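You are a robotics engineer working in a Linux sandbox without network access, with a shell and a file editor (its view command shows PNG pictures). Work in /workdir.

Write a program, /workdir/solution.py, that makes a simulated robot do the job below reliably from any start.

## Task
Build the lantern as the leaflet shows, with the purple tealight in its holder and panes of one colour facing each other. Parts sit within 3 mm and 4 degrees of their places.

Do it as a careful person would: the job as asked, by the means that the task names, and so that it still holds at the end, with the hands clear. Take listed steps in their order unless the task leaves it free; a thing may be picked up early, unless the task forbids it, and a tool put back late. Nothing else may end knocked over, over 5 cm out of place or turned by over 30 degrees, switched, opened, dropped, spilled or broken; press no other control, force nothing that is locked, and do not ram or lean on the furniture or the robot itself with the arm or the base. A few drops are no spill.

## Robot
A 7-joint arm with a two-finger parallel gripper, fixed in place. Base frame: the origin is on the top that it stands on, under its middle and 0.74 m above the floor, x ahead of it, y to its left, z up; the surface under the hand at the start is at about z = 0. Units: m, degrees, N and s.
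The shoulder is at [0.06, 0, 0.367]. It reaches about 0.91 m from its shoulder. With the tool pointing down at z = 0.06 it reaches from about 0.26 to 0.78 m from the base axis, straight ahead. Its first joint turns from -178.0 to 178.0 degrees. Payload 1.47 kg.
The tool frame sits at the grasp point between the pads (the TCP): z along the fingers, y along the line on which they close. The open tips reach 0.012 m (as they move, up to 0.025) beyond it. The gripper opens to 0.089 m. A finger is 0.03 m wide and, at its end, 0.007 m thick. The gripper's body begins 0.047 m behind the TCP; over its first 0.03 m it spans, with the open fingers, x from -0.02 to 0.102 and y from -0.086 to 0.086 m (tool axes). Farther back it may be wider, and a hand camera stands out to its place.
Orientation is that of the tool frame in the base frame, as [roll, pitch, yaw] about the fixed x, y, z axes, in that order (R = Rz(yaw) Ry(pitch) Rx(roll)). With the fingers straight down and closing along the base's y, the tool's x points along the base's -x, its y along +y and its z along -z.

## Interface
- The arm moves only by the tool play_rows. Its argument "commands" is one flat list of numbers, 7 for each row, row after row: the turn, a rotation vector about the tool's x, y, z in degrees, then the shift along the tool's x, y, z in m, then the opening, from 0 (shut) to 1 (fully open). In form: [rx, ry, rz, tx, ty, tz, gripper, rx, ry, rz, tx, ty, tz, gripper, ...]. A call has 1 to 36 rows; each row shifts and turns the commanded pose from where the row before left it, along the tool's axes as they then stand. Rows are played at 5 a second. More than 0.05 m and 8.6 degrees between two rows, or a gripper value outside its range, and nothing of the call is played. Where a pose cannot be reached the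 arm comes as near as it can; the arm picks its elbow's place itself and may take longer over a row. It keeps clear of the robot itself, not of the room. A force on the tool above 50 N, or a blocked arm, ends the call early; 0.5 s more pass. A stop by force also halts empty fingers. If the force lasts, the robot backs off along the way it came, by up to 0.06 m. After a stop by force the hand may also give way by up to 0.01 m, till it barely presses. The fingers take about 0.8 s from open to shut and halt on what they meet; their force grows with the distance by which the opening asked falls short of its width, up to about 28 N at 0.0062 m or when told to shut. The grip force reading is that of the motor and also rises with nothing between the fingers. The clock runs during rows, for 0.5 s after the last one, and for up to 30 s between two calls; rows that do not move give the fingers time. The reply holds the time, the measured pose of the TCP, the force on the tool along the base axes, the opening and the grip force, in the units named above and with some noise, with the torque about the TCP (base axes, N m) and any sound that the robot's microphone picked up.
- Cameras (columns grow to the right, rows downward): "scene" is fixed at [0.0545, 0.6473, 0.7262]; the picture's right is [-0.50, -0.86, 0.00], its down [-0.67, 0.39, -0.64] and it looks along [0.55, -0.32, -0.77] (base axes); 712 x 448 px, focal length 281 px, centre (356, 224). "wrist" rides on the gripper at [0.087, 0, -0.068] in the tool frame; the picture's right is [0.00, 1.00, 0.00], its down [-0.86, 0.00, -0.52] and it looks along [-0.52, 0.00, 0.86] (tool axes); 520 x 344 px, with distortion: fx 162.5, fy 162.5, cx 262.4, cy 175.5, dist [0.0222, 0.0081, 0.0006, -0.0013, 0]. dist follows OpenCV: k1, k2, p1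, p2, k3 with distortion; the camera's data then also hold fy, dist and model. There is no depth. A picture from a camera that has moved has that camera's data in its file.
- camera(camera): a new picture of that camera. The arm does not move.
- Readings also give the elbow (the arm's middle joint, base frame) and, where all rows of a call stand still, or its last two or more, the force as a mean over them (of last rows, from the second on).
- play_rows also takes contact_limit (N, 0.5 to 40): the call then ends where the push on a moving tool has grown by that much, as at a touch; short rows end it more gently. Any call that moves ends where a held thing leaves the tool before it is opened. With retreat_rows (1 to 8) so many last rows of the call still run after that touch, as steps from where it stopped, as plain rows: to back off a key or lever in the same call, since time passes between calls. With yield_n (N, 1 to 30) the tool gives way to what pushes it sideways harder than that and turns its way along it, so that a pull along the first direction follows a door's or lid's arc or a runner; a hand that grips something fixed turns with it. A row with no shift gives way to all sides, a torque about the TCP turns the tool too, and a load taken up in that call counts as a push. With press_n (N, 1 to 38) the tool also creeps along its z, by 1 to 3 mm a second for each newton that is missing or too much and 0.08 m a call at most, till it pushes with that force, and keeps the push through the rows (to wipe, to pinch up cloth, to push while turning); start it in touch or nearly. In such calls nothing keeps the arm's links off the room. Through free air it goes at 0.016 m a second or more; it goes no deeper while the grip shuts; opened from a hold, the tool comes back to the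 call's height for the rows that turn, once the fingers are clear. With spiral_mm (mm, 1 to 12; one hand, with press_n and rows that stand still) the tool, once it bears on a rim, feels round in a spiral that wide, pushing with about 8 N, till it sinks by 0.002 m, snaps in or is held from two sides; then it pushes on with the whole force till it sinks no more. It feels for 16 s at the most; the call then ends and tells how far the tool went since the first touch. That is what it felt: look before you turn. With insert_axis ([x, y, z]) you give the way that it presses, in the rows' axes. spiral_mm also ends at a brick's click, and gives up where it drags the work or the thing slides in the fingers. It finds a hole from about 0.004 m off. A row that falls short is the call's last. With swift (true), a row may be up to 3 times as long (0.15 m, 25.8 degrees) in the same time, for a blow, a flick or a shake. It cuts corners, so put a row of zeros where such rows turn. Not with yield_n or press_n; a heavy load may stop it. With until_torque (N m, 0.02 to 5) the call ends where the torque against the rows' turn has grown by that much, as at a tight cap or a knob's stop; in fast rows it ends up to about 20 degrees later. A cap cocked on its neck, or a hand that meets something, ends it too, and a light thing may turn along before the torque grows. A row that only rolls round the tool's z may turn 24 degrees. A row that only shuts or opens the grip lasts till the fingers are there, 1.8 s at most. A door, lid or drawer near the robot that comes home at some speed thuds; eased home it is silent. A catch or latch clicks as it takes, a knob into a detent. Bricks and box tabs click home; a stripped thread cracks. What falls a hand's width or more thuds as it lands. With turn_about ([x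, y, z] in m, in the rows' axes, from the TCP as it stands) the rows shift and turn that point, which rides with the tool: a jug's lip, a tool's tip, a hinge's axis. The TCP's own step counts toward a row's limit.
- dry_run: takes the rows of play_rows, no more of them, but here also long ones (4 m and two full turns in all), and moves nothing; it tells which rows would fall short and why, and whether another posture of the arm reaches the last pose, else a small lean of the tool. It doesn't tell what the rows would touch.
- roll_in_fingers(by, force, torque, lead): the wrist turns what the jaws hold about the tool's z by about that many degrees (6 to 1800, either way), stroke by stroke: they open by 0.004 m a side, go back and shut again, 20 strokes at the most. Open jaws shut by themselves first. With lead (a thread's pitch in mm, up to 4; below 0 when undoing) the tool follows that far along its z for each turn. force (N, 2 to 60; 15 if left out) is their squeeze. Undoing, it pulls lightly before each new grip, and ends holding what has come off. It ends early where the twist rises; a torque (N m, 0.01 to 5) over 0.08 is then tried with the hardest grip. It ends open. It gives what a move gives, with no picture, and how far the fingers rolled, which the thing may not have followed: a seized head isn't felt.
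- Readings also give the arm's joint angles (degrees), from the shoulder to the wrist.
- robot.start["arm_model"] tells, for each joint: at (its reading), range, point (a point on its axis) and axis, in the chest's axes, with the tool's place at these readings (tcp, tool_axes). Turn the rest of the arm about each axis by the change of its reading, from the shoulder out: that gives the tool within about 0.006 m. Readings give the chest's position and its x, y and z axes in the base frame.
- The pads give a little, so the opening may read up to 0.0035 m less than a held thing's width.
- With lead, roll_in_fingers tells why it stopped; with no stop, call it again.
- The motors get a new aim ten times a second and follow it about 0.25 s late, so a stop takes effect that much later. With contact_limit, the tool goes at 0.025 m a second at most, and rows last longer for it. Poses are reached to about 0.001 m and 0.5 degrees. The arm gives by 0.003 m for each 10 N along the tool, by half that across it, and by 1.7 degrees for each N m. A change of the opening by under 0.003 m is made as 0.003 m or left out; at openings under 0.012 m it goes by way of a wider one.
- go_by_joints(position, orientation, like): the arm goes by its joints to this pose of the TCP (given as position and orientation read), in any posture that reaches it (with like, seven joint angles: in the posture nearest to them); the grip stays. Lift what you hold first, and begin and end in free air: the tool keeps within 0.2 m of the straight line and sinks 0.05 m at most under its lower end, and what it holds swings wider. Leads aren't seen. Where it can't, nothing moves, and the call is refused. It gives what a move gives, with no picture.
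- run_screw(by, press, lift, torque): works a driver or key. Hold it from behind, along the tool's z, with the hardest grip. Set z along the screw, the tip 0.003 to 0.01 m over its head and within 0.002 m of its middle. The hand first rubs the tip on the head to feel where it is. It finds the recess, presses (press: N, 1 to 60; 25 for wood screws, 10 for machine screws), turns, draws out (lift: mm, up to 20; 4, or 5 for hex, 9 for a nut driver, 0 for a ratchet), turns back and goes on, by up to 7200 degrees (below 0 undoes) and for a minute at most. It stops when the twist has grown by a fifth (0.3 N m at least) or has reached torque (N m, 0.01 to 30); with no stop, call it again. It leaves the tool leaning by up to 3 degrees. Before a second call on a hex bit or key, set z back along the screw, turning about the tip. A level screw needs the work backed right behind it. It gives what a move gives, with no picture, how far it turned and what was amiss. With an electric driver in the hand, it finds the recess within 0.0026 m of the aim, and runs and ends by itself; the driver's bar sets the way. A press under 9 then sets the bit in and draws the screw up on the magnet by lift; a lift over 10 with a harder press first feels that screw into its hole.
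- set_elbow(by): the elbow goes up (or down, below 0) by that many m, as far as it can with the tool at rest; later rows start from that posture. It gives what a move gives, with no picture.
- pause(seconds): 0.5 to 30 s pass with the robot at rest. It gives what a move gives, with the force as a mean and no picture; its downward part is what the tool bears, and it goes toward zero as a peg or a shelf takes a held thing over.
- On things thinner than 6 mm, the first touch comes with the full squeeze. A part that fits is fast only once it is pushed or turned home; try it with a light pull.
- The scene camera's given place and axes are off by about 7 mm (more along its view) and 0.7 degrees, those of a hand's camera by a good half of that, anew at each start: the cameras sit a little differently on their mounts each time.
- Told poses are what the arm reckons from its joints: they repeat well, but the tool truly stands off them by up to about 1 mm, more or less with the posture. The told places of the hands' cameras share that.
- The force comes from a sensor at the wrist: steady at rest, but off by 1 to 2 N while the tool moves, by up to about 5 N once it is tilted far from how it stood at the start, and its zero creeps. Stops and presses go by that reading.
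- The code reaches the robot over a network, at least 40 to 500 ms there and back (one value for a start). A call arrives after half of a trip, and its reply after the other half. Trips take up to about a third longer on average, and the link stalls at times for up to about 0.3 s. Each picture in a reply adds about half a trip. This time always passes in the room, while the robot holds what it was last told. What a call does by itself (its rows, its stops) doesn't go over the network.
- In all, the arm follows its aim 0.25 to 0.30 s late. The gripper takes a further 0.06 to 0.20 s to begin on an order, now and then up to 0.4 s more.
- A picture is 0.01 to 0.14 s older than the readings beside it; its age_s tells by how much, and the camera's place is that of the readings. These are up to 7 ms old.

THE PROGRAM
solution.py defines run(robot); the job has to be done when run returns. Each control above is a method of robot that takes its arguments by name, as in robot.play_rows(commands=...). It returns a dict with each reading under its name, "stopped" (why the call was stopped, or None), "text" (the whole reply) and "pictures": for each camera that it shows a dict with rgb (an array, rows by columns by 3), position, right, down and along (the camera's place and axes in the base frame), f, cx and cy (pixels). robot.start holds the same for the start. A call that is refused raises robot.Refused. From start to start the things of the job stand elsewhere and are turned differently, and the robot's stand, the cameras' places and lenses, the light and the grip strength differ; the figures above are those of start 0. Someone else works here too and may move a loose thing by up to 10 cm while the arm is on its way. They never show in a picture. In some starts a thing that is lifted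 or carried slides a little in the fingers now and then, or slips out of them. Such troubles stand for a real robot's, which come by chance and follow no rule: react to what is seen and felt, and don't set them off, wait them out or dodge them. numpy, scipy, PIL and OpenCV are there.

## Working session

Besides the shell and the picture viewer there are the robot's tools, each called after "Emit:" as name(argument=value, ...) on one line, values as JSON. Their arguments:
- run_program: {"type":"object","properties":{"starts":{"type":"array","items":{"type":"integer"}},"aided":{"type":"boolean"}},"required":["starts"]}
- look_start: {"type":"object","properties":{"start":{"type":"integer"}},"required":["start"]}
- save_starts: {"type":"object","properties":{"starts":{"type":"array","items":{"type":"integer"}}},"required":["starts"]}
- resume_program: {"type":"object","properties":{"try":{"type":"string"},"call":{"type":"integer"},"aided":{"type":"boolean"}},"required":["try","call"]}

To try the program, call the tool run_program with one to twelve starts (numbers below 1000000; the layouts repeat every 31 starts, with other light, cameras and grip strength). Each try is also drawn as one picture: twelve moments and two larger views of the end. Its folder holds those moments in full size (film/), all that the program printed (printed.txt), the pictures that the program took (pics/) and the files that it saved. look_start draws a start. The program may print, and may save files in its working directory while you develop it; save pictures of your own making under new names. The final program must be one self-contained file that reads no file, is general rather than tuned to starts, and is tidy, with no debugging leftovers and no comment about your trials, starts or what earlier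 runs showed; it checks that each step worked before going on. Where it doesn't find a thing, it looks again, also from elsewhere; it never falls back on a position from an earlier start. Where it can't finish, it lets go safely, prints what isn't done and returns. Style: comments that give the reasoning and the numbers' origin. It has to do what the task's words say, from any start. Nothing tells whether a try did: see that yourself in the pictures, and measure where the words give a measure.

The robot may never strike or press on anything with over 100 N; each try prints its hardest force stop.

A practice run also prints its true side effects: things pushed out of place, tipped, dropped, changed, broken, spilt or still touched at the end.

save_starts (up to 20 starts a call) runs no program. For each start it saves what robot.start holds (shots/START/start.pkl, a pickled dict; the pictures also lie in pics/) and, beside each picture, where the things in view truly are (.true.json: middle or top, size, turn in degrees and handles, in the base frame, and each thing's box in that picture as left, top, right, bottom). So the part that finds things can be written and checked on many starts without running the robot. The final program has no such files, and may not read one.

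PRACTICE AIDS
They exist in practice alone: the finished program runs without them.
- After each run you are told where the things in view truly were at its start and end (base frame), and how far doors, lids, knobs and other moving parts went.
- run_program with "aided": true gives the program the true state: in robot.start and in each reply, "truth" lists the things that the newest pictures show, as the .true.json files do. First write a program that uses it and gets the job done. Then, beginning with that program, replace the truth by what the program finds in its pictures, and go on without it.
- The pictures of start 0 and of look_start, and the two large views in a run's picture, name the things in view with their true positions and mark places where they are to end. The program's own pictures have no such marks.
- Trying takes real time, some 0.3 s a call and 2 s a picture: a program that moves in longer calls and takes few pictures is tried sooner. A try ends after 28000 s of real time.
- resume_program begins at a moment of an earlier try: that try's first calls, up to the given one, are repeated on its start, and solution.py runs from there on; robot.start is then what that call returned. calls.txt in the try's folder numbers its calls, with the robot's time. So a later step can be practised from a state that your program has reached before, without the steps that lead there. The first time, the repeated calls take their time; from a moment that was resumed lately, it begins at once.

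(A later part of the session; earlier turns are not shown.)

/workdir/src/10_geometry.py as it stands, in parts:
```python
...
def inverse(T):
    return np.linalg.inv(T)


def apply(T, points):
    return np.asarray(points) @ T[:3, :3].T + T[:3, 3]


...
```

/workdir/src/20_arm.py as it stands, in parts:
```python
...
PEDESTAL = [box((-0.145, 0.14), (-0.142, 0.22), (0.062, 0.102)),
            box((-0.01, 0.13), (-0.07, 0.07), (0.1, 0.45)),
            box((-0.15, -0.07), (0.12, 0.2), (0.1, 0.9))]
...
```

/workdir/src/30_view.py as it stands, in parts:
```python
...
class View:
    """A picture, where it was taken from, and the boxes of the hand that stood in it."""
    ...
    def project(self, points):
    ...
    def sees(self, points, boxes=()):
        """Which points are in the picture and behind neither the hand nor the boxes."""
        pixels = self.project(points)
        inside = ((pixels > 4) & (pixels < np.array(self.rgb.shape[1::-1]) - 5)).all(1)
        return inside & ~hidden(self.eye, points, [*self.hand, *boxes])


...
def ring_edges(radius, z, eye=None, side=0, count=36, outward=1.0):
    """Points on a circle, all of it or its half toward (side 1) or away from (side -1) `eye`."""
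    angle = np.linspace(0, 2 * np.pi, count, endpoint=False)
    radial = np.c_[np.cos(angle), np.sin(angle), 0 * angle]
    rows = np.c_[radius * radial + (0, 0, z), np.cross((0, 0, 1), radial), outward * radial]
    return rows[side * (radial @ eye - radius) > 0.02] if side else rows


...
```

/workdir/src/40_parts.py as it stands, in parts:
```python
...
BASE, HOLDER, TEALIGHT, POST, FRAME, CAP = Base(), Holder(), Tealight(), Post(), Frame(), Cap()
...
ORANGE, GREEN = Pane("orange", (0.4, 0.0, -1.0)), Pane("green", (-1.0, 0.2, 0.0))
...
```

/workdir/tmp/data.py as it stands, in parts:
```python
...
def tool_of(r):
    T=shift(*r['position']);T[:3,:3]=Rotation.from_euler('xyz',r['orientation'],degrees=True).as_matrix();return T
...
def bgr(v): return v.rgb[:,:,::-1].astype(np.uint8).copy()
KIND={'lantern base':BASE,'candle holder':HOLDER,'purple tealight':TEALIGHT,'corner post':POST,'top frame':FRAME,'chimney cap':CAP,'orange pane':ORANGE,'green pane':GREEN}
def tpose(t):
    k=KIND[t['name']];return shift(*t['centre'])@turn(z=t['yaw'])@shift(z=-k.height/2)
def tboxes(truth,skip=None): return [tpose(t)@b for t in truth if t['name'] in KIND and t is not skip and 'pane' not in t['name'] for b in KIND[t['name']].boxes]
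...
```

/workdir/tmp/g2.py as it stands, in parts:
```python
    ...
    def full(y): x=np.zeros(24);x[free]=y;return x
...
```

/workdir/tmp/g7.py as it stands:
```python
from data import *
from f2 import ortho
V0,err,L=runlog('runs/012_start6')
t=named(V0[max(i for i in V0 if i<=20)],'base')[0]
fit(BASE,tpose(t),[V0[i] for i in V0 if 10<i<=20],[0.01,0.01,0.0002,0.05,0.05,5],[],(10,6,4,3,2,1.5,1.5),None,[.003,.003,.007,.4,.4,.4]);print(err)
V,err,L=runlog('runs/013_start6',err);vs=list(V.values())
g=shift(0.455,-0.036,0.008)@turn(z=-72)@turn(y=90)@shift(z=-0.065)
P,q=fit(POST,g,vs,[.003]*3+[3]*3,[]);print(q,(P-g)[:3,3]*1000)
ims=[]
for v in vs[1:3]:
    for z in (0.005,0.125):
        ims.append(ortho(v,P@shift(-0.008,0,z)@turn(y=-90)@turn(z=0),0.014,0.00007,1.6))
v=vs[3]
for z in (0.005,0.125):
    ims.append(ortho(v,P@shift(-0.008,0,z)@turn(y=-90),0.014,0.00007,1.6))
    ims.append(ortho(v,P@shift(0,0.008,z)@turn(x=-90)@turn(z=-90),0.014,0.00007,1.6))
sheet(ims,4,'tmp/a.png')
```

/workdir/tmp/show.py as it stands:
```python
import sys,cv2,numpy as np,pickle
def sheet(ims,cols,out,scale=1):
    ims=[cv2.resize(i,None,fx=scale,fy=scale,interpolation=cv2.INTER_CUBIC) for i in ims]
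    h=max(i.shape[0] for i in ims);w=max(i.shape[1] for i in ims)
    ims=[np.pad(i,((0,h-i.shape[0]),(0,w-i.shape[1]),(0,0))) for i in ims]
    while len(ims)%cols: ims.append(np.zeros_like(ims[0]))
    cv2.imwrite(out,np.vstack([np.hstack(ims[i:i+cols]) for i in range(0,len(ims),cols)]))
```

View /workdir/tmp/a.png

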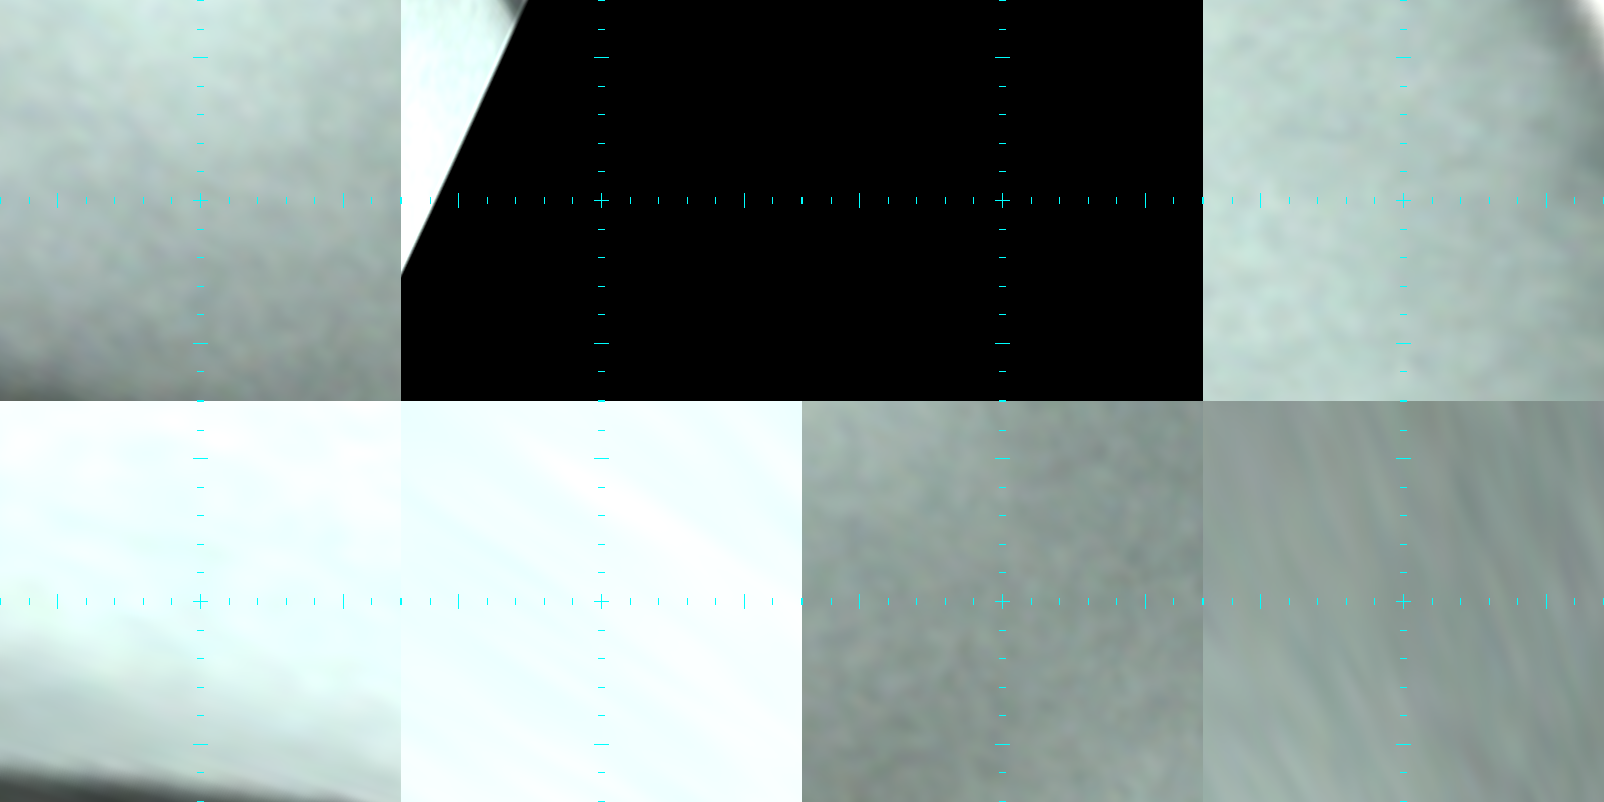

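```bash
cd /workdir && sed -i 's/turn(z=-72)/turn(z=18)/' tmp/g7.py && python tmp/g7.py
```

```text
[ 0.   -0.   -0.   -0.08  0.06 -0.18]
0.7572559366754618 [-0.58  0.78  1.24]
```

View /workdir/tmp/a.png

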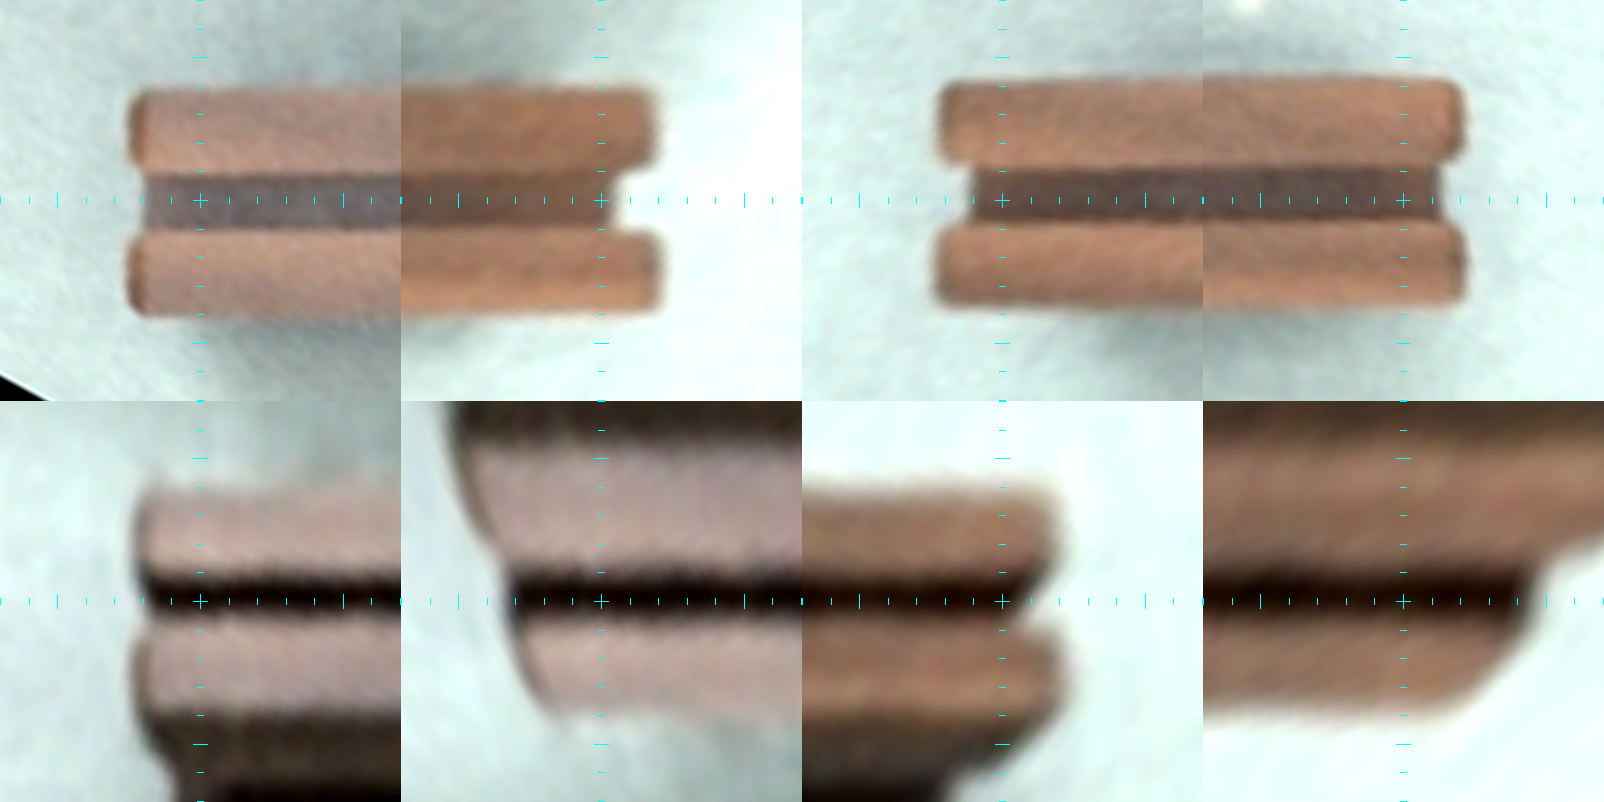

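```bash
cd /workdir && cat >> tmp/data.py <<'EOF'
def surveys():
    out=[]
    for d in sorted(glob.glob('/workdir/runs/00[89]_*')+glob.glob('/workdir/runs/01[12]_*')):
        L=pickle.load(open(d+'/log.pkl','rb'));err=np.zeros(6);vs=[];truth={}
        for n,kw,r in L:
            if not isinstance(r,dict): continue
            if 'position' in r: last=r
            if n=='camera':
                vs.append(View(r['pictures']['wrist'],tool_of(last),last['finger_gap'],err))
            for t in r.get('truth',[]):
                if 'size' in t: truth[(t['name'],tuple(t['centre']))]=t
            if len(vs)==3: break
        out.append((os.path.basename(d),vs,list(truth.values())))
    return out
EOF
cat > tmp/c1.py <<'EOF'
from data import *
S=surveys()
pickle.dump([(n,[(v.rgb.astype(np.uint8),v.told,v.tool,v.focal,v.centre,v.distortion) for v in vs],t) for n,vs,t in S],open('tmp/surv.pkl','wb'))
def feat(rgb):
    l=np.log(cv2.GaussianBlur(rgb,(0,0),0.7)+6);return np.stack([l[...,0]-l[...,1],l[...,2]-l[...,1],l[...,1]],-1)
g=lambda *a: np.stack(np.meshgrid(*a),-1).reshape(-1,3)
ls=np.linspace
ring=lambda r,z: ring_edges(r,z,count=12)[:,:3]
PT={BASE:g(ls(-.055,.055,7),ls(-.055,.055,7),[.026]),HOLDER:np.vstack([ring(.008,.01),ring(.016,.01)]),TEALIGHT:np.vstack([ring(.006,.015),ring(.012,.015)]),POST:g([0],[0],ls(.03,.12,12)),FRAME:np.vstack([ring(.036,.011),ring(.046,.011),ring(.055,.011)]),CAP:np.vstack([ring(.02,.02),ring(.03,.013)]),ORANGE:g(ls(-.035,.035,6),[0],ls(.03,.095,6))};PT[GREEN]=PT[ORANGE]
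C={}
for n,vs,truth in S:
    o=''
    for v in vs:
        F=feat(v.rgb)
        a,r=np.meshgrid(ls(-110,90,100),ls(.25,.7,25));P=np.stack([.06+r*np.cos(np.radians(a)),r*np.sin(np.radians(a)),0*r],-1).reshape(-1,3)
        P=P[v.sees(P)];px=v.project(P).round().astype(int);f=F[px[:,1],px[:,0]]
        f=f[(f[:,0]<-0.02)&(f[:,2]>np.percentile(f[:,2],30))];m=np.median(f,0);o+=f" {m} {len(f)/len(P):.2f}"
        C.setdefault('all',[]).append((F-m).reshape(-1,3)[::50])
        for t in truth:
            if t['name'] in KIND:
                k=KIND[t['name']];P=apply(tpose(t),PT[k]);P=P[v.sees(P,tboxes(truth,t)+PEDESTAL)]
                if 'pane' in k.name and abs(apply(inverse(tpose(t)),v.eye)[1])<0.08: continue
                px=v.project(P).round().astype(int);C.setdefault(k.name,[]).append(F[px[:,1],px[:,0]]-m)
    print(n,o)
col=dict(all=(200,200,200),base=(90,90,90),holder=(0,200,255),tealight=(255,0,200),post=(20,40,90),cap=(0,0,255),**{'top frame':(255,120,0),'orange pane':(0,130,255),'green pane':(0,170,0)})
im=np.full((900,1800,3),255,np.uint8)
for k in col:
    f=np.vstack(C[k])
    if k!='all': print(k,len(f),np.percentile(f,[5,50,95],axis=0).T.round(2).tolist())
    for p in f[np.random.permutation(len(f))[:30000 if k=='all' else 900]]:
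        cv2.circle(im,(int(300+p[0]*420),int(250-p[1]*380)),1 if k=='all' else 2,col[k],-1);cv2.circle(im,(int(1200+p[0]*420),int(250-p[2]*220)),1 if k=='all' else 2,col[k],-1)
cv2.imwrite('tmp/a.png',im)
sheet([bgr(v) for n,vs,t in S[::4] for v in vs],3,'tmp/b.png')
EOF
python tmp/c1.py
```

```text
008_start0  [-0.06 -0.05  5.09] 0.33 [-0.06 -0.04  5.2 ] 0.46 [-0.06 -0.04  5.26] 0.49
008_start12  [-0.04 -0.06  5.05] 0.33 [-0.04 -0.06  5.21] 0.44 [-0.04 -0.06  5.24] 0.49
008_start2  [-0.07 -0.05  5.33] 0.47 [-0.07 -0.05  5.4 ] 0.41 [-0.08 -0.05  5.43] 0.24
009_start10  [-0.04 -0.08  5.2 ] 0.30 [-0.04 -0.07  5.3 ] 0.42 [-0.04 -0.07  5.37] 0.48
009_start15  [-0.09 -0.06  5.32] 0.55 [-0.09 -0.07  5.09] 0.39 [-0.09 -0.06  5.36] 0.28
009_start4  [-0.07 -0.05  5.23] 0.46 [-0.07 -0.05  5.22] 0.41 [-0.08 -0.05  5.14] 0.24
009_start5  [-0.15  0.01  5.16] 0.59 [-0.17  0.01  5.09] 0.62 [-0.17  0.01  5.14] 0.60
009_start9  [-0.08 -0.03  5.15] 0.39 [-0.08 -0.03  4.99] 0.31 [-0.08 -0.03  5.03] 0.23
011_start15  [-0.09 -0.06  5.32] 0.55 [-0.09 -0.07  5.13] 0.39 [-0.09 -0.06  5.34] 0.29
012_start0  [-0.06 -0.05  5.09] 0.33 [-0.06 -0.04  5.2 ] 0.46 [-0.06 -0.04  5.26] 0.49
012_start1  [-0.03 -0.06  4.94] 0.32 [-0.03 -0.05  5.07] 0.45 [-0.03 -0.05  5.1 ] 0.49
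012_start2  [-0.07 -0.05  5.37] 0.47 [-0.07 -0.05  5.44] 0.42 [-0.08 -0.05  5.43] 0.24
012_start3  [-0.04 -0.09  5.07] 0.31 [-0.03 -0.08  5.35] 0.42 [-0.04 -0.08  5.4 ] 0.50
012_start4  [-0.07 -0.05  5.16] 0.45 [-0.07 -0.05  5.21] 0.40 [-0.08 -0.05  5.16] 0.24
012_start5  [-0.15  0.01  5.16] 0.59 [-0.17  0.01  5.11] 0.63 [-0.17  0.01  5.08] 0.60
012_start6  [-0.09 -0.02  5.04] 0.31 [-0.1  -0.02  5.18] 0.41 [-0.1  -0.02  5.19] 0.51
012_start7  [-0.09 -0.05  5.1 ] 0.38 [-0.09 -0.05  4.9 ] 0.30 [-0.09 -0.06  5.1 ] 0.22
base 1438 [[0.02, 0.04, 0.06], [0.05, 0.07, 0.08], [-0.88, -0.52, -0.16]]
holder 750 [[0.19, 0.32, 0.44], [-1.2, -0.82, -0.48], [-1.1, -0.52, 0.18]]
tealight 954 [[0.2, 0.27, 0.33], [-0.01, 0.35, 0.44], [-0.52, -0.27, 0.1]]
post 1688 [[0.25, 0.38, 0.44], [-0.36, -0.28, -0.13], [-1.42, -1.16, -0.65]]
cap 869 [[0.1, 0.5, 0.64], [-0.37, -0.26, -0.01], [-1.37, -0.93, 0.06]]
top frame 1383 [[0.22, 0.34, 0.39], [-0.25, -0.18, -0.07], [-0.83, -0.63, -0.17]]
orange pane 907 [[0.27, 0.49, 0.59], [-0.77, -0.51, -0.23], [-1.07, -0.7, -0.19]]
green pane 496 [[-0.33, 0.02, 0.2], [-0.5, -0.39, -0.19], [-1.02, -0.39, -0.19]]
```

View /workdir/tmp/a.png

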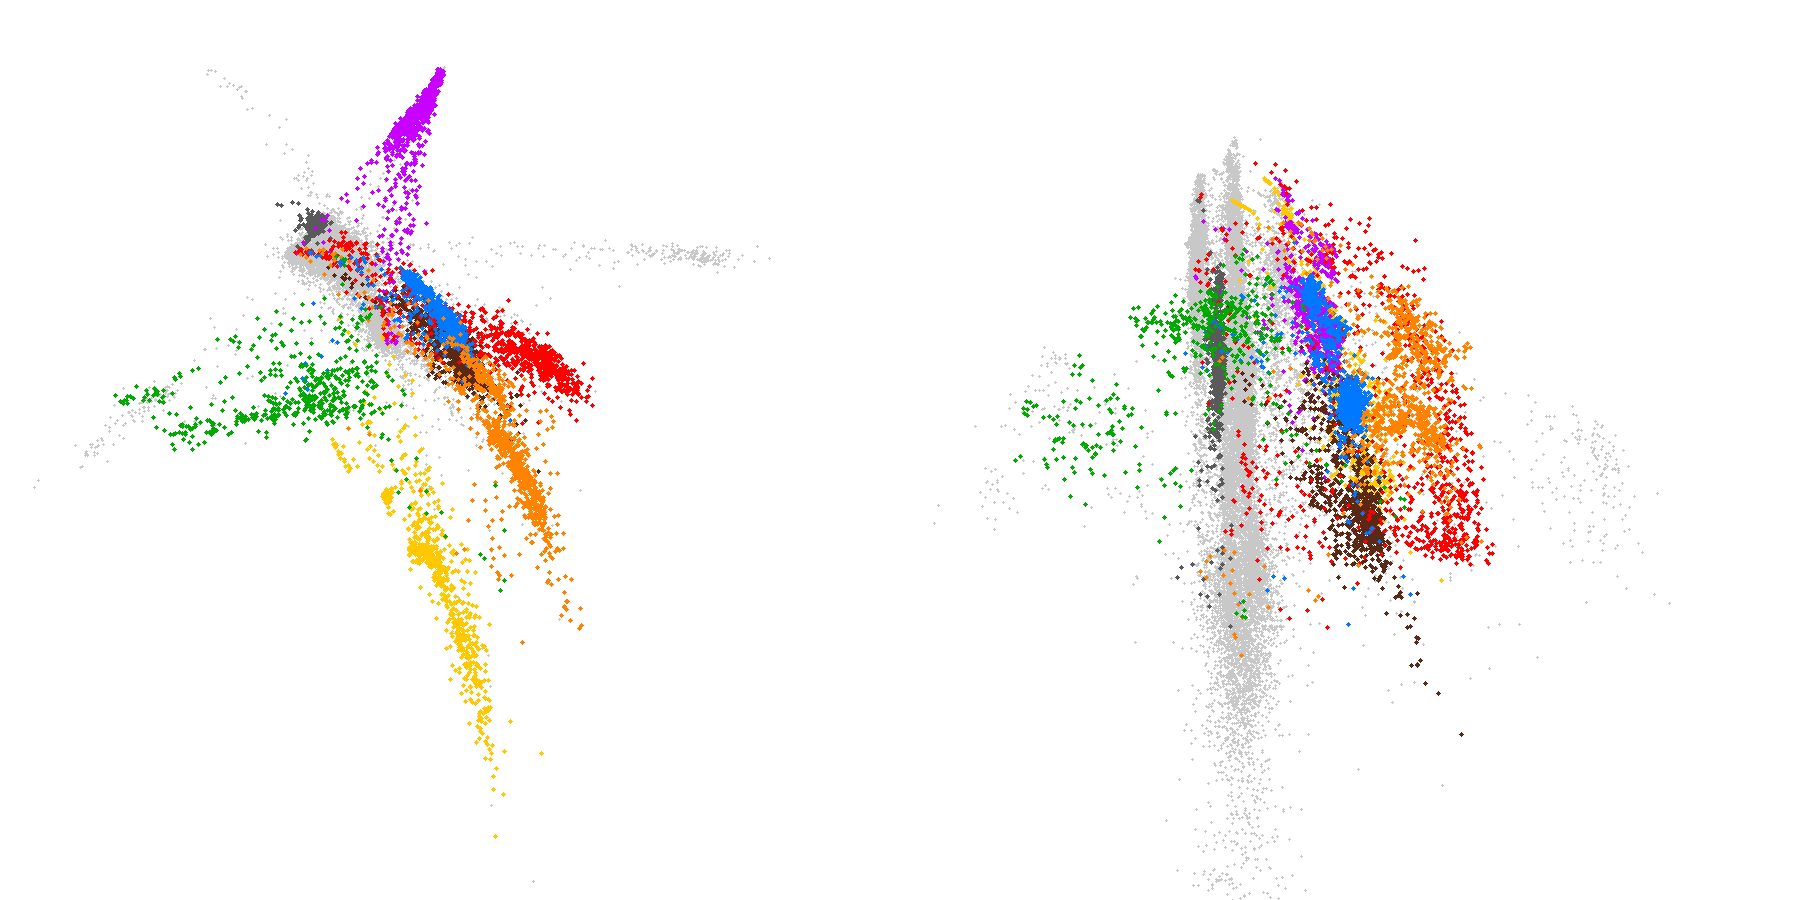

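View /workdir/tmp/b.png

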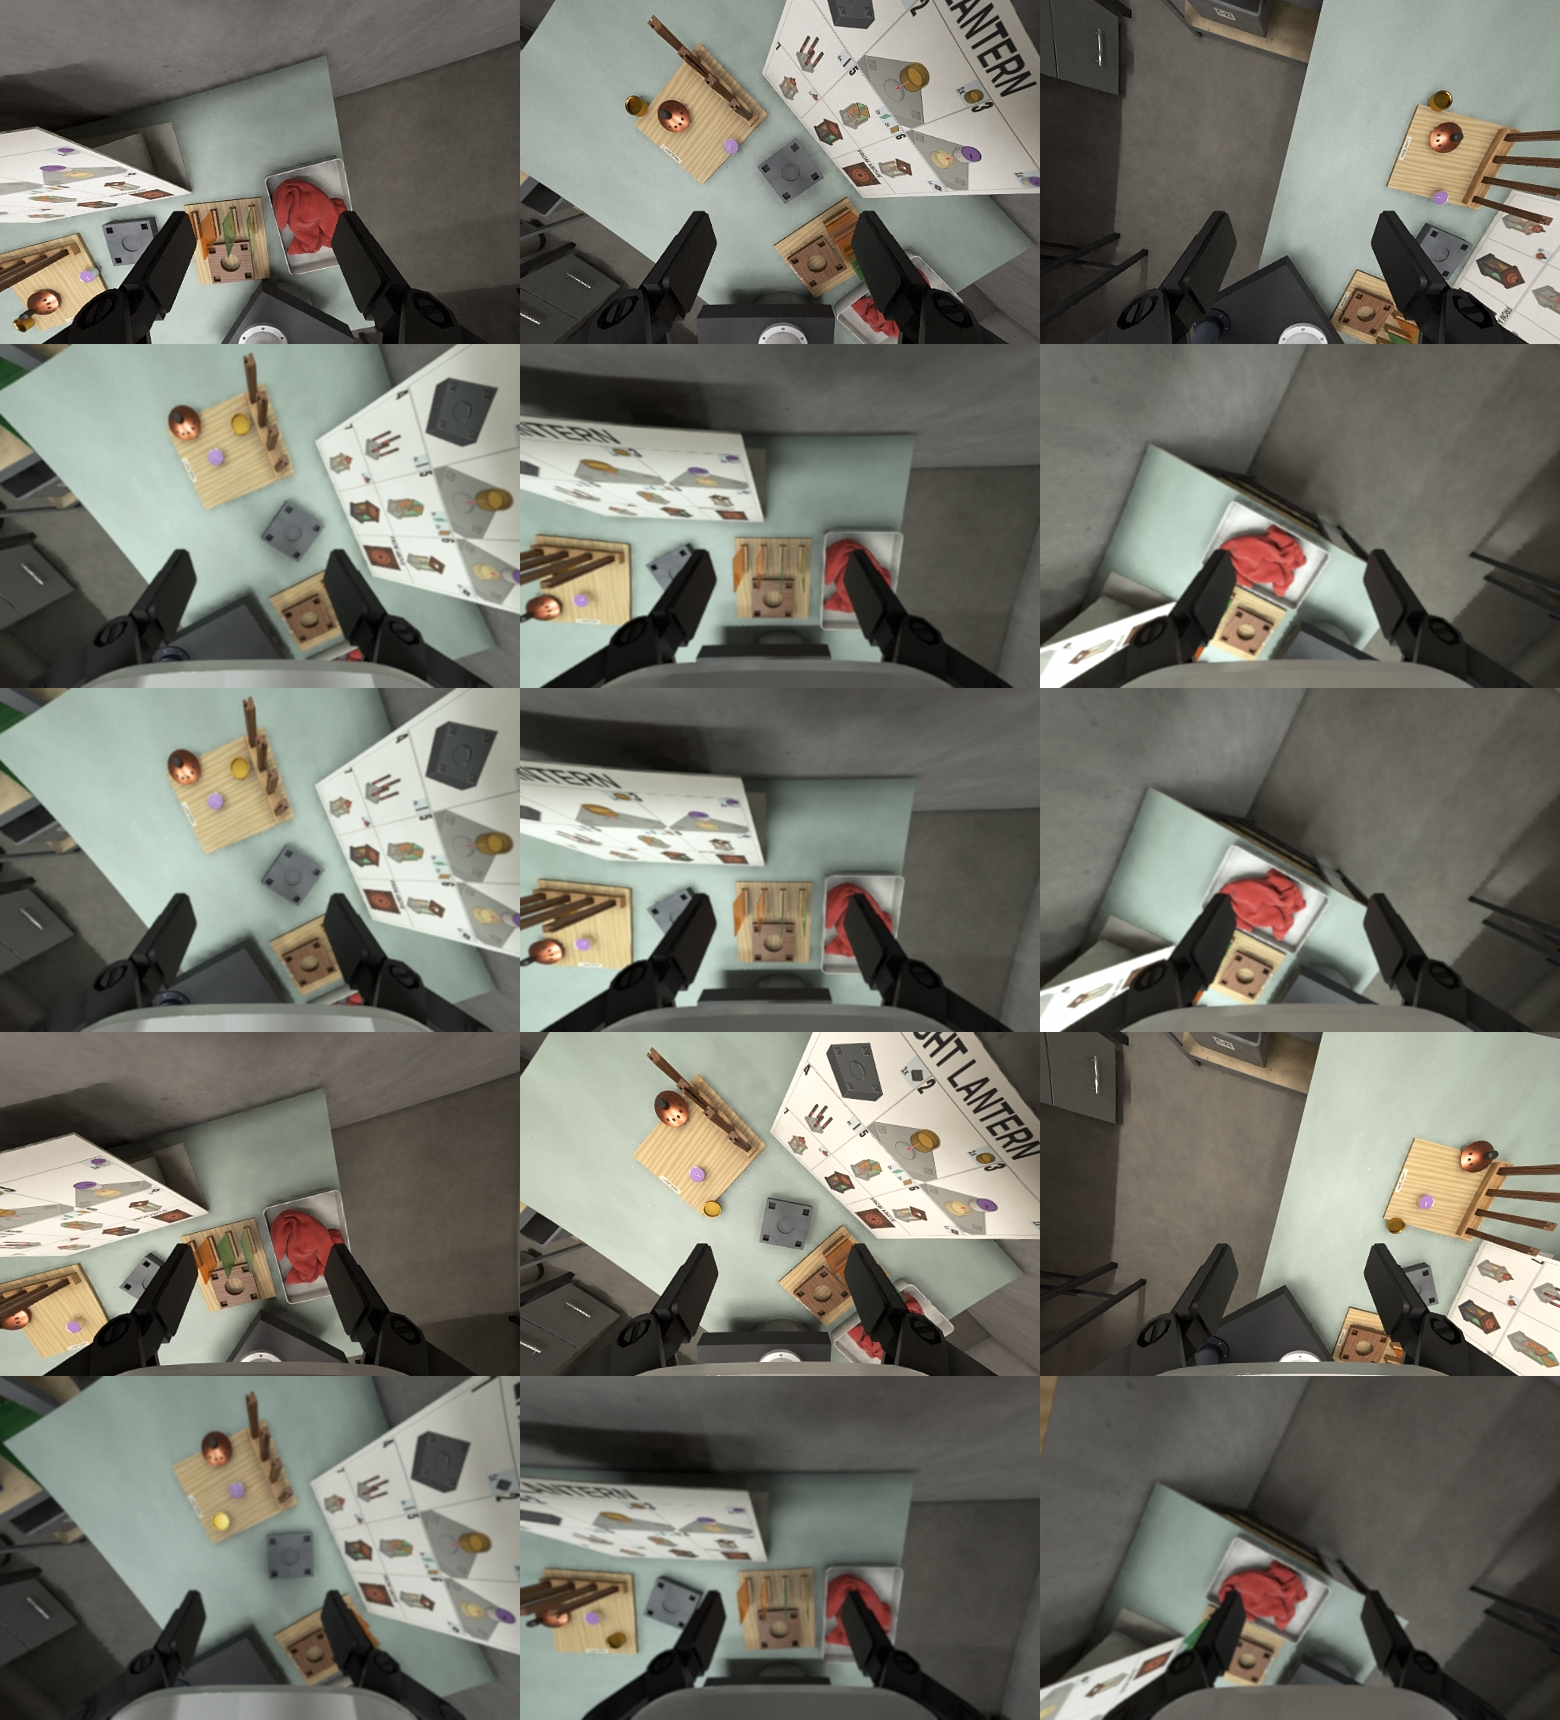

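```bash
cd /workdir && ls && ls src tmp runs && wc -l src/*.py && cat src/10_geometry.py src/20_arm.py
```

```text
lib0.py
pics
runs
shots
solution.py
src
start0
tmp
runs:
002_start1
003_start1
004_start1
005_start1
006_start1
007_start1
008_start0
008_start12
008_start2
009_start10
009_start15
009_start4
009_start5
009_start9
010_start0
011_start15
012_start0
012_start1
012_start2
012_start3
012_start4
012_start5
012_start6
012_start7
013_start6

src:
10_geometry.py
20_arm.py
30_view.py
40_parts.py
60_cell.py
70_job.py

tmp:
a.png
aid.py
b.png
c.png
c1.py
cal1.py
col.py
core.py
data.py
ex1.py
ex2.py
ex3.py
ex4.py
ex5.py
f1.py
f2.py
f3.py
f4.py
f5.py
g1.py
g2.py
g3.py
g4.py
g5.py
g6.py
g7.py
h1.py
k1.py
k2.py
m0.png
m1.png
m4.npy
mont.py
rec.py
show.py
surv.pkl
tr.py
vis0.py
w0.png
w1.png
  128 src/10_geometry.py
  173 src/20_arm.py
  172 src/30_view.py
  155 src/40_parts.py
  142 src/60_cell.py
  211 src/70_job.py
  981 total
import copy
import itertools

import cv2
import numpy as np
from scipy import ndimage
from scipy.spatial.transform import Rotation

MM = 0.001


class Trouble(Exception):
    """A step did not work; the message says what was seen or felt."""


# --------------------------------------------------------------------------
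# Poses (4 x 4 matrices, metres and degrees) and boxes
# --------------------------------------------------------------------------

def shift(x=0.0, y=0.0, z=0.0):
    T = np.eye(4)
    T[:3, 3] = x, y, z
    return T


def turn(x=0.0, y=0.0, z=0.0):
    """The turn given by a rotation vector in degrees."""
    T = np.eye(4)
    T[:3, :3] = cv2.Rodrigues(np.radians(np.array([x, y, z], float)))[0]
    return T


def nudge(v):
    """A shift v[:3] and a turn v[3:] as one pose."""
    return shift(*v[:3]) @ turn(*v[3:6])


def inverse(T):
    return np.linalg.inv(T)


def apply(T, points):
    return np.asarray(points) @ T[:3, :3].T + T[:3, 3]


def rotvec(T):
    return Rotation.from_matrix(T[:3, :3]).as_rotvec(degrees=True)


def wrap(angle, period=360.0):
    return (angle + period / 2) % period - period / 2


def unit(angle):
    return np.array([np.cos(np.radians(angle)), np.sin(np.radians(angle)), 0.0])


def bearing(v):
    return np.degrees(np.arctan2(v[1], v[0]))


def lean(T):
    """The angle between a pose's z axis and the vertical."""
    return np.degrees(np.arccos(np.clip(T[2, 2], -1, 1)))


def distance(A, B):
    return np.linalg.norm(A[:3, 3] - B[:3, 3])


def between(A, B, share):
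    """The pose that lies this share of the way from A to B."""
    step = shift(*(share * (B - A)[:3, 3]))
    return step @ A @ turn(*(share * rotvec(inverse(A) @ B)))


def steps(A, B, step):
    """Poses from A to B, at most `step` and 6 degrees apart; the last one is B."""
    angle = np.linalg.norm(rotvec(inverse(A) @ B))
    count = int(max(distance(A, B) / step, angle / 6)) + 1
    return [between(A, B, (i + 1) / count) for i in range(count)]


def hand_down(heading, pitch=0.0):
    """Fingers down with the camera toward `heading`; pitch swings them toward the camera."""
    return turn(z=heading) @ turn(x=180) @ turn(y=pitch)


def box(x, y, z):
    """A box from its spans, as the matrix that maps the cube [-1, 1] onto it."""
    spans = np.array([x, y, z], float)
    return shift(*spans.mean(1)) @ np.diag([*np.ptp(spans, axis=1) / 2, 1.0])


def disc(radius, z):
    """Four boxes that together make the octagon round a disc."""
    side = radius * np.tan(np.pi / 8)
    return [turn(z=a) @ box((-radius, radius), (-side, side), z) for a in (0, 45, 90, 135)]


def clearance(boxes_a, boxes_b):
    """The least gap between two sets of boxes (separating axes; below 0 they overlap)."""
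    A, B = np.asarray(boxes_a).reshape(-1, 4, 4), np.asarray(boxes_b).reshape(-1, 4, 4)
    apart = B[None, :, :3, 3] - A[:, None, :3, 3]
    reach = np.abs(A[:, None, :3, :3]).sum(3) + np.abs(B[None, :, :3, :3]).sum(3)
    i, j = np.nonzero((np.abs(apart) - reach).max(2) < 0.03)
    if len(i) == 0:
        return 0.03
    a, b = A[i, :3, :3].transpose(0, 2, 1), B[j, :3, :3].transpose(0, 2, 1)
    axes = np.concatenate([a, b, np.cross(a[:, :, None], b[:, None]).reshape(-1, 9, 3)], 1)
    axes = axes / (np.linalg.norm(axes, axis=2, keepdims=True) + 1e-15)
    width = np.abs(axes @ np.concatenate([a, b], 1).transpose(0, 2, 1)).sum(2)
    gaps = np.abs(axes @ apart[i, j][:, :, None])[..., 0] - width
    return min(0.03, np.where(width > 1e-6, gaps, -1).max(1).min())


def hidden(eye, points, boxes):
    """Which of the points lie behind one of the boxes, seen from `eye`."""
    if len(boxes) == 0:
        return np.zeros(len(points), bool)
    M = np.linalg.inv(np.asarray(boxes))
    start = (M[:, :3, :3] @ eye + M[:, :3, 3])[:, None]
    ray = (points - eye) @ M[:, :3, :3].transpose(0, 2, 1) + 1e-12
    t0, t1 = (-1 - start) / ray, (1 - start) / ray
    enter, leave = np.minimum(t0, t1).max(2), np.maximum(t0, t1).min(2)
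    return ((enter < leave) & (enter > 0) & (enter < 0.985)).any(0)


# --------------------------------------------------------------------------
# The robot
# --------------------------------------------------------------------------

FULL_GAP = 0.089

# The plate that carries the arm and the scene camera's pole, measured in the scene pictures.
PEDESTAL = [box((-0.145, 0.14), (-0.142, 0.22), (0.062, 0.102)),
            box((-0.01, 0.13), (-0.07, 0.07), (0.1, 0.45)),
            box((-0.15, -0.07), (0.12, 0.2), (0.1, 0.9))]


def fingertip(gap):
    """How far the tips reach beyond the TCP: they swing on 55 mm links, from 12 to 25 mm."""
    sideways = 0.0355 - (FULL_GAP - gap) / 2
    return np.sqrt(0.055 ** 2 - sideways ** 2) - 0.030


def hand_boxes(gap):
    """The hand's outline in the tool frame, from its data sheet and from side views of it."""
    tip, inner = fingertip(gap), gap / 2
    knuckle = 0.088 - 0.4 * (FULL_GAP - gap)
    finger = [box((-0.0155, 0.0155), (inner, inner + 0.007), (tip - 0.015, tip)),
              box((-0.017, 0.017), (inner, inner + 0.015), (tip - 0.05, tip - 0.015)),
              box((-0.018, 0.018), (inner, knuckle), (-0.095, tip - 0.046))]
    return np.array(finger + [turn(z=180) @ b for b in finger] + [
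        box((-0.024, 0.024), (-0.053, 0.053), (-0.08, -0.047)),      # body, front
        box((-0.034, 0.034), (-0.053, 0.053), (-0.13, -0.08)),       # body, back
        box((-0.04, 0.04), (-0.055, 0.055), (-0.3, -0.13)),          # flange and wrist
        box((-0.056, -0.03), (-0.017, 0.017), (-0.135, -0.078)),     # block behind the body
        box((0.03, 0.108), (-0.025, 0.025), (-0.135, -0.052))])      # camera and its strut


class Kinematics:
    """Joint angles for a tool pose, so that a move is known to be possible before it starts."""

    def __init__(self, start):
        model = start["arm_model"]
        self.at = np.array(model["at"])
        self.points = np.array(model["point"]) + start["chest position"]
        self.axes = np.array(model["axis"])
        self.limits = np.array(model["range"])
        self.tool = shift(*(np.array(model["tcp"]) + start["chest position"]))
        self.tool[:3, :3] = Rotation.from_matrix(np.transpose(model["tool_axes"])).as_matrix()
        self.shoulder = self.points[0]
        self.limits += 6.0, -6.0
        # The elbow is straight at 23 degrees, where the arm follows its rows badly; it has to
        # fold almost to its stop for things beside the pedestal.
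        self.limits[3] = 44.0, self.limits[3, 1] + 4.0

    def azimuth(self, point):
        return bearing(np.asarray(point) - self.shoulder)

    def forward(self, joints):
        """The tool's pose and its Jacobian (per radian)."""
        turns = Rotation.from_rotvec(self.axes * np.radians(joints - self.at)[:, None]).as_matrix()
        R, p, points, axes = np.eye(3), np.zeros(3), [], []
        for point, axis, step in zip(self.points, self.axes, turns):
            points.append(R @ point + p)
            axes.append(R @ axis)
            R = R @ step
            p = points[-1] - R @ point
        T = shift(*p)
        T[:3, :3] = R
        T = T @ self.tool
        return T, np.vstack([np.cross(axes, T[:3, 3] - np.array(points)).T, np.transpose(axes)])

    def solve(self, T, seed=None):
        """Joint angles with the elbow up that keep clear of their limits, or None."""
        if seed is None:
            azimuth = self.azimuth(T[:3, 3] - 0.25 * T[:3, 2])
            seed = [azimuth, 10, 0, 115, 0, 55, wrap(azimuth - bearing(T[:3, 1]) - 90)]
        joints = np.array(seed, float)
        upright = np.array([0, 0, 1, 0, 1, 0, 0])     # joints 3 and 5 swing the elbow sideways
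        for n in range(40):
            now, J = self.forward(joints)
            twist = cv2.Rodrigues(T[:3, :3] @ now[:3, :3].T)[0][:, 0]
            error = np.r_[T[:3, 3] - now[:3, 3], 0.3 * twist]
            if np.linalg.norm(error) < 3e-4:
                break
            J[3:] *= 0.3
            pseudo = J.T @ np.linalg.inv(J @ J.T + 1e-4 * np.eye(6))
            wish = -0.5 * upright * np.radians(joints) * (n < 8)
            step = np.degrees(pseudo @ (error - J @ wish) + wish)
            joints += step * min(1.0, 25 / (np.abs(step).max() + 1e-9))
        else:
            return None
        joints[6] = wrap(joints[6])
        inside = (joints > self.limits[:, 0]).all() and (joints < self.limits[:, 1]).all()
        return joints if inside and abs(joints[2]) < 70 and abs(joints[4]) < 100 else None


class Arm:
    """Moves to absolute poses, by way of the robot's relative rows."""

    def __init__(self, robot):
        self.robot = robot
        self.kinematics = Kinematics(robot.start)
        self.reading = robot.start
        self.aim = self.pose
        self.opening = 1.0

    @property
    def pose(self):
        T = shift(*self.reading["position"])
        T[:3, :3] = Rotation.from_euler("xyz", self.reading["orientation"], degrees=True).as_matrix()
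        return T

    @property
    def gap(self):
        return self.reading["finger_gap"]

    @property
    def joints(self):
        return np.array(self.reading["joint angles"])

    def follow(self, poses, **options):
        """Plays one row for each pose. Returns why the robot stopped, or None."""
        rows = []
        for before, after in zip([self.aim] + poses, poses):
            step = inverse(before) @ after
            rows.append([*rotvec(step), *step[:3, 3], self.opening])
        for first in range(0, len(rows), 36):
            commands = [float(v) for row in rows[first:first + 36] for v in row]
            self.reading = self.robot.play_rows(commands=commands, **options)
            self.aim = poses[min(first + 36, len(rows)) - 1]
            stopped = self.reading["stopped"]
            if not stopped and "out of reach" in self.reading["text"]:
                stopped = "out of reach"
            if stopped:
                self.aim = self.pose
                return stopped
        return None

    def line(self, T, step=0.02, **options):
        return self.follow(steps(self.aim, T, step), **options)

    def swing(self, T, joints):
        """Goes to T by the joints, which also puts the elbow up again.

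        It goes in hops so short that the robot has no other way than the one that was checked.
        """
        start = self.joints
        hops = int(np.max(np.abs(joints - start) / (45, 45, 45, 45, 45, 45, 120))) + 1
        for hop in range(1, hops + 1):
            like = start + (joints - start) * hop / hops
            goal = T if hop == hops else self.kinematics.forward(like)[0]
            angles = Rotation.from_matrix(goal[:3, :3]).as_euler("xyz", degrees=True)
            self.reading = self.robot.go_by_joints(
                position=goal[:3, 3].tolist(), orientation=angles.tolist(), like=like.tolist())
            self.aim = self.pose if self.reading["stopped"] else goal
            if self.reading["stopped"]:
                return self.reading["stopped"]
        return None

    def settle(self, T, point=(0, 0, 0), tolerance=0.35 * MM):
        """Nudges the tool until the readings put `point` of its frame over its place at T.

        The joints stick and then jump by about 0.5 mm, so only half of the error is taken out
        at a time.
        """
        for _ in range(8):
            error = apply(self.pose, point) - apply(T, point)
            if np.linalg.norm(error[:2]) < tolerance and abs(error[2]) < 2 * tolerance:
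                break
            self.aim = between(T, self.pose, 0.5)
            self.line(T, step=0.004)

    def grip(self, gap):
        self.opening = float(np.clip(gap / FULL_GAP, 0, 1))
        return self.follow([self.aim] * 2)
```

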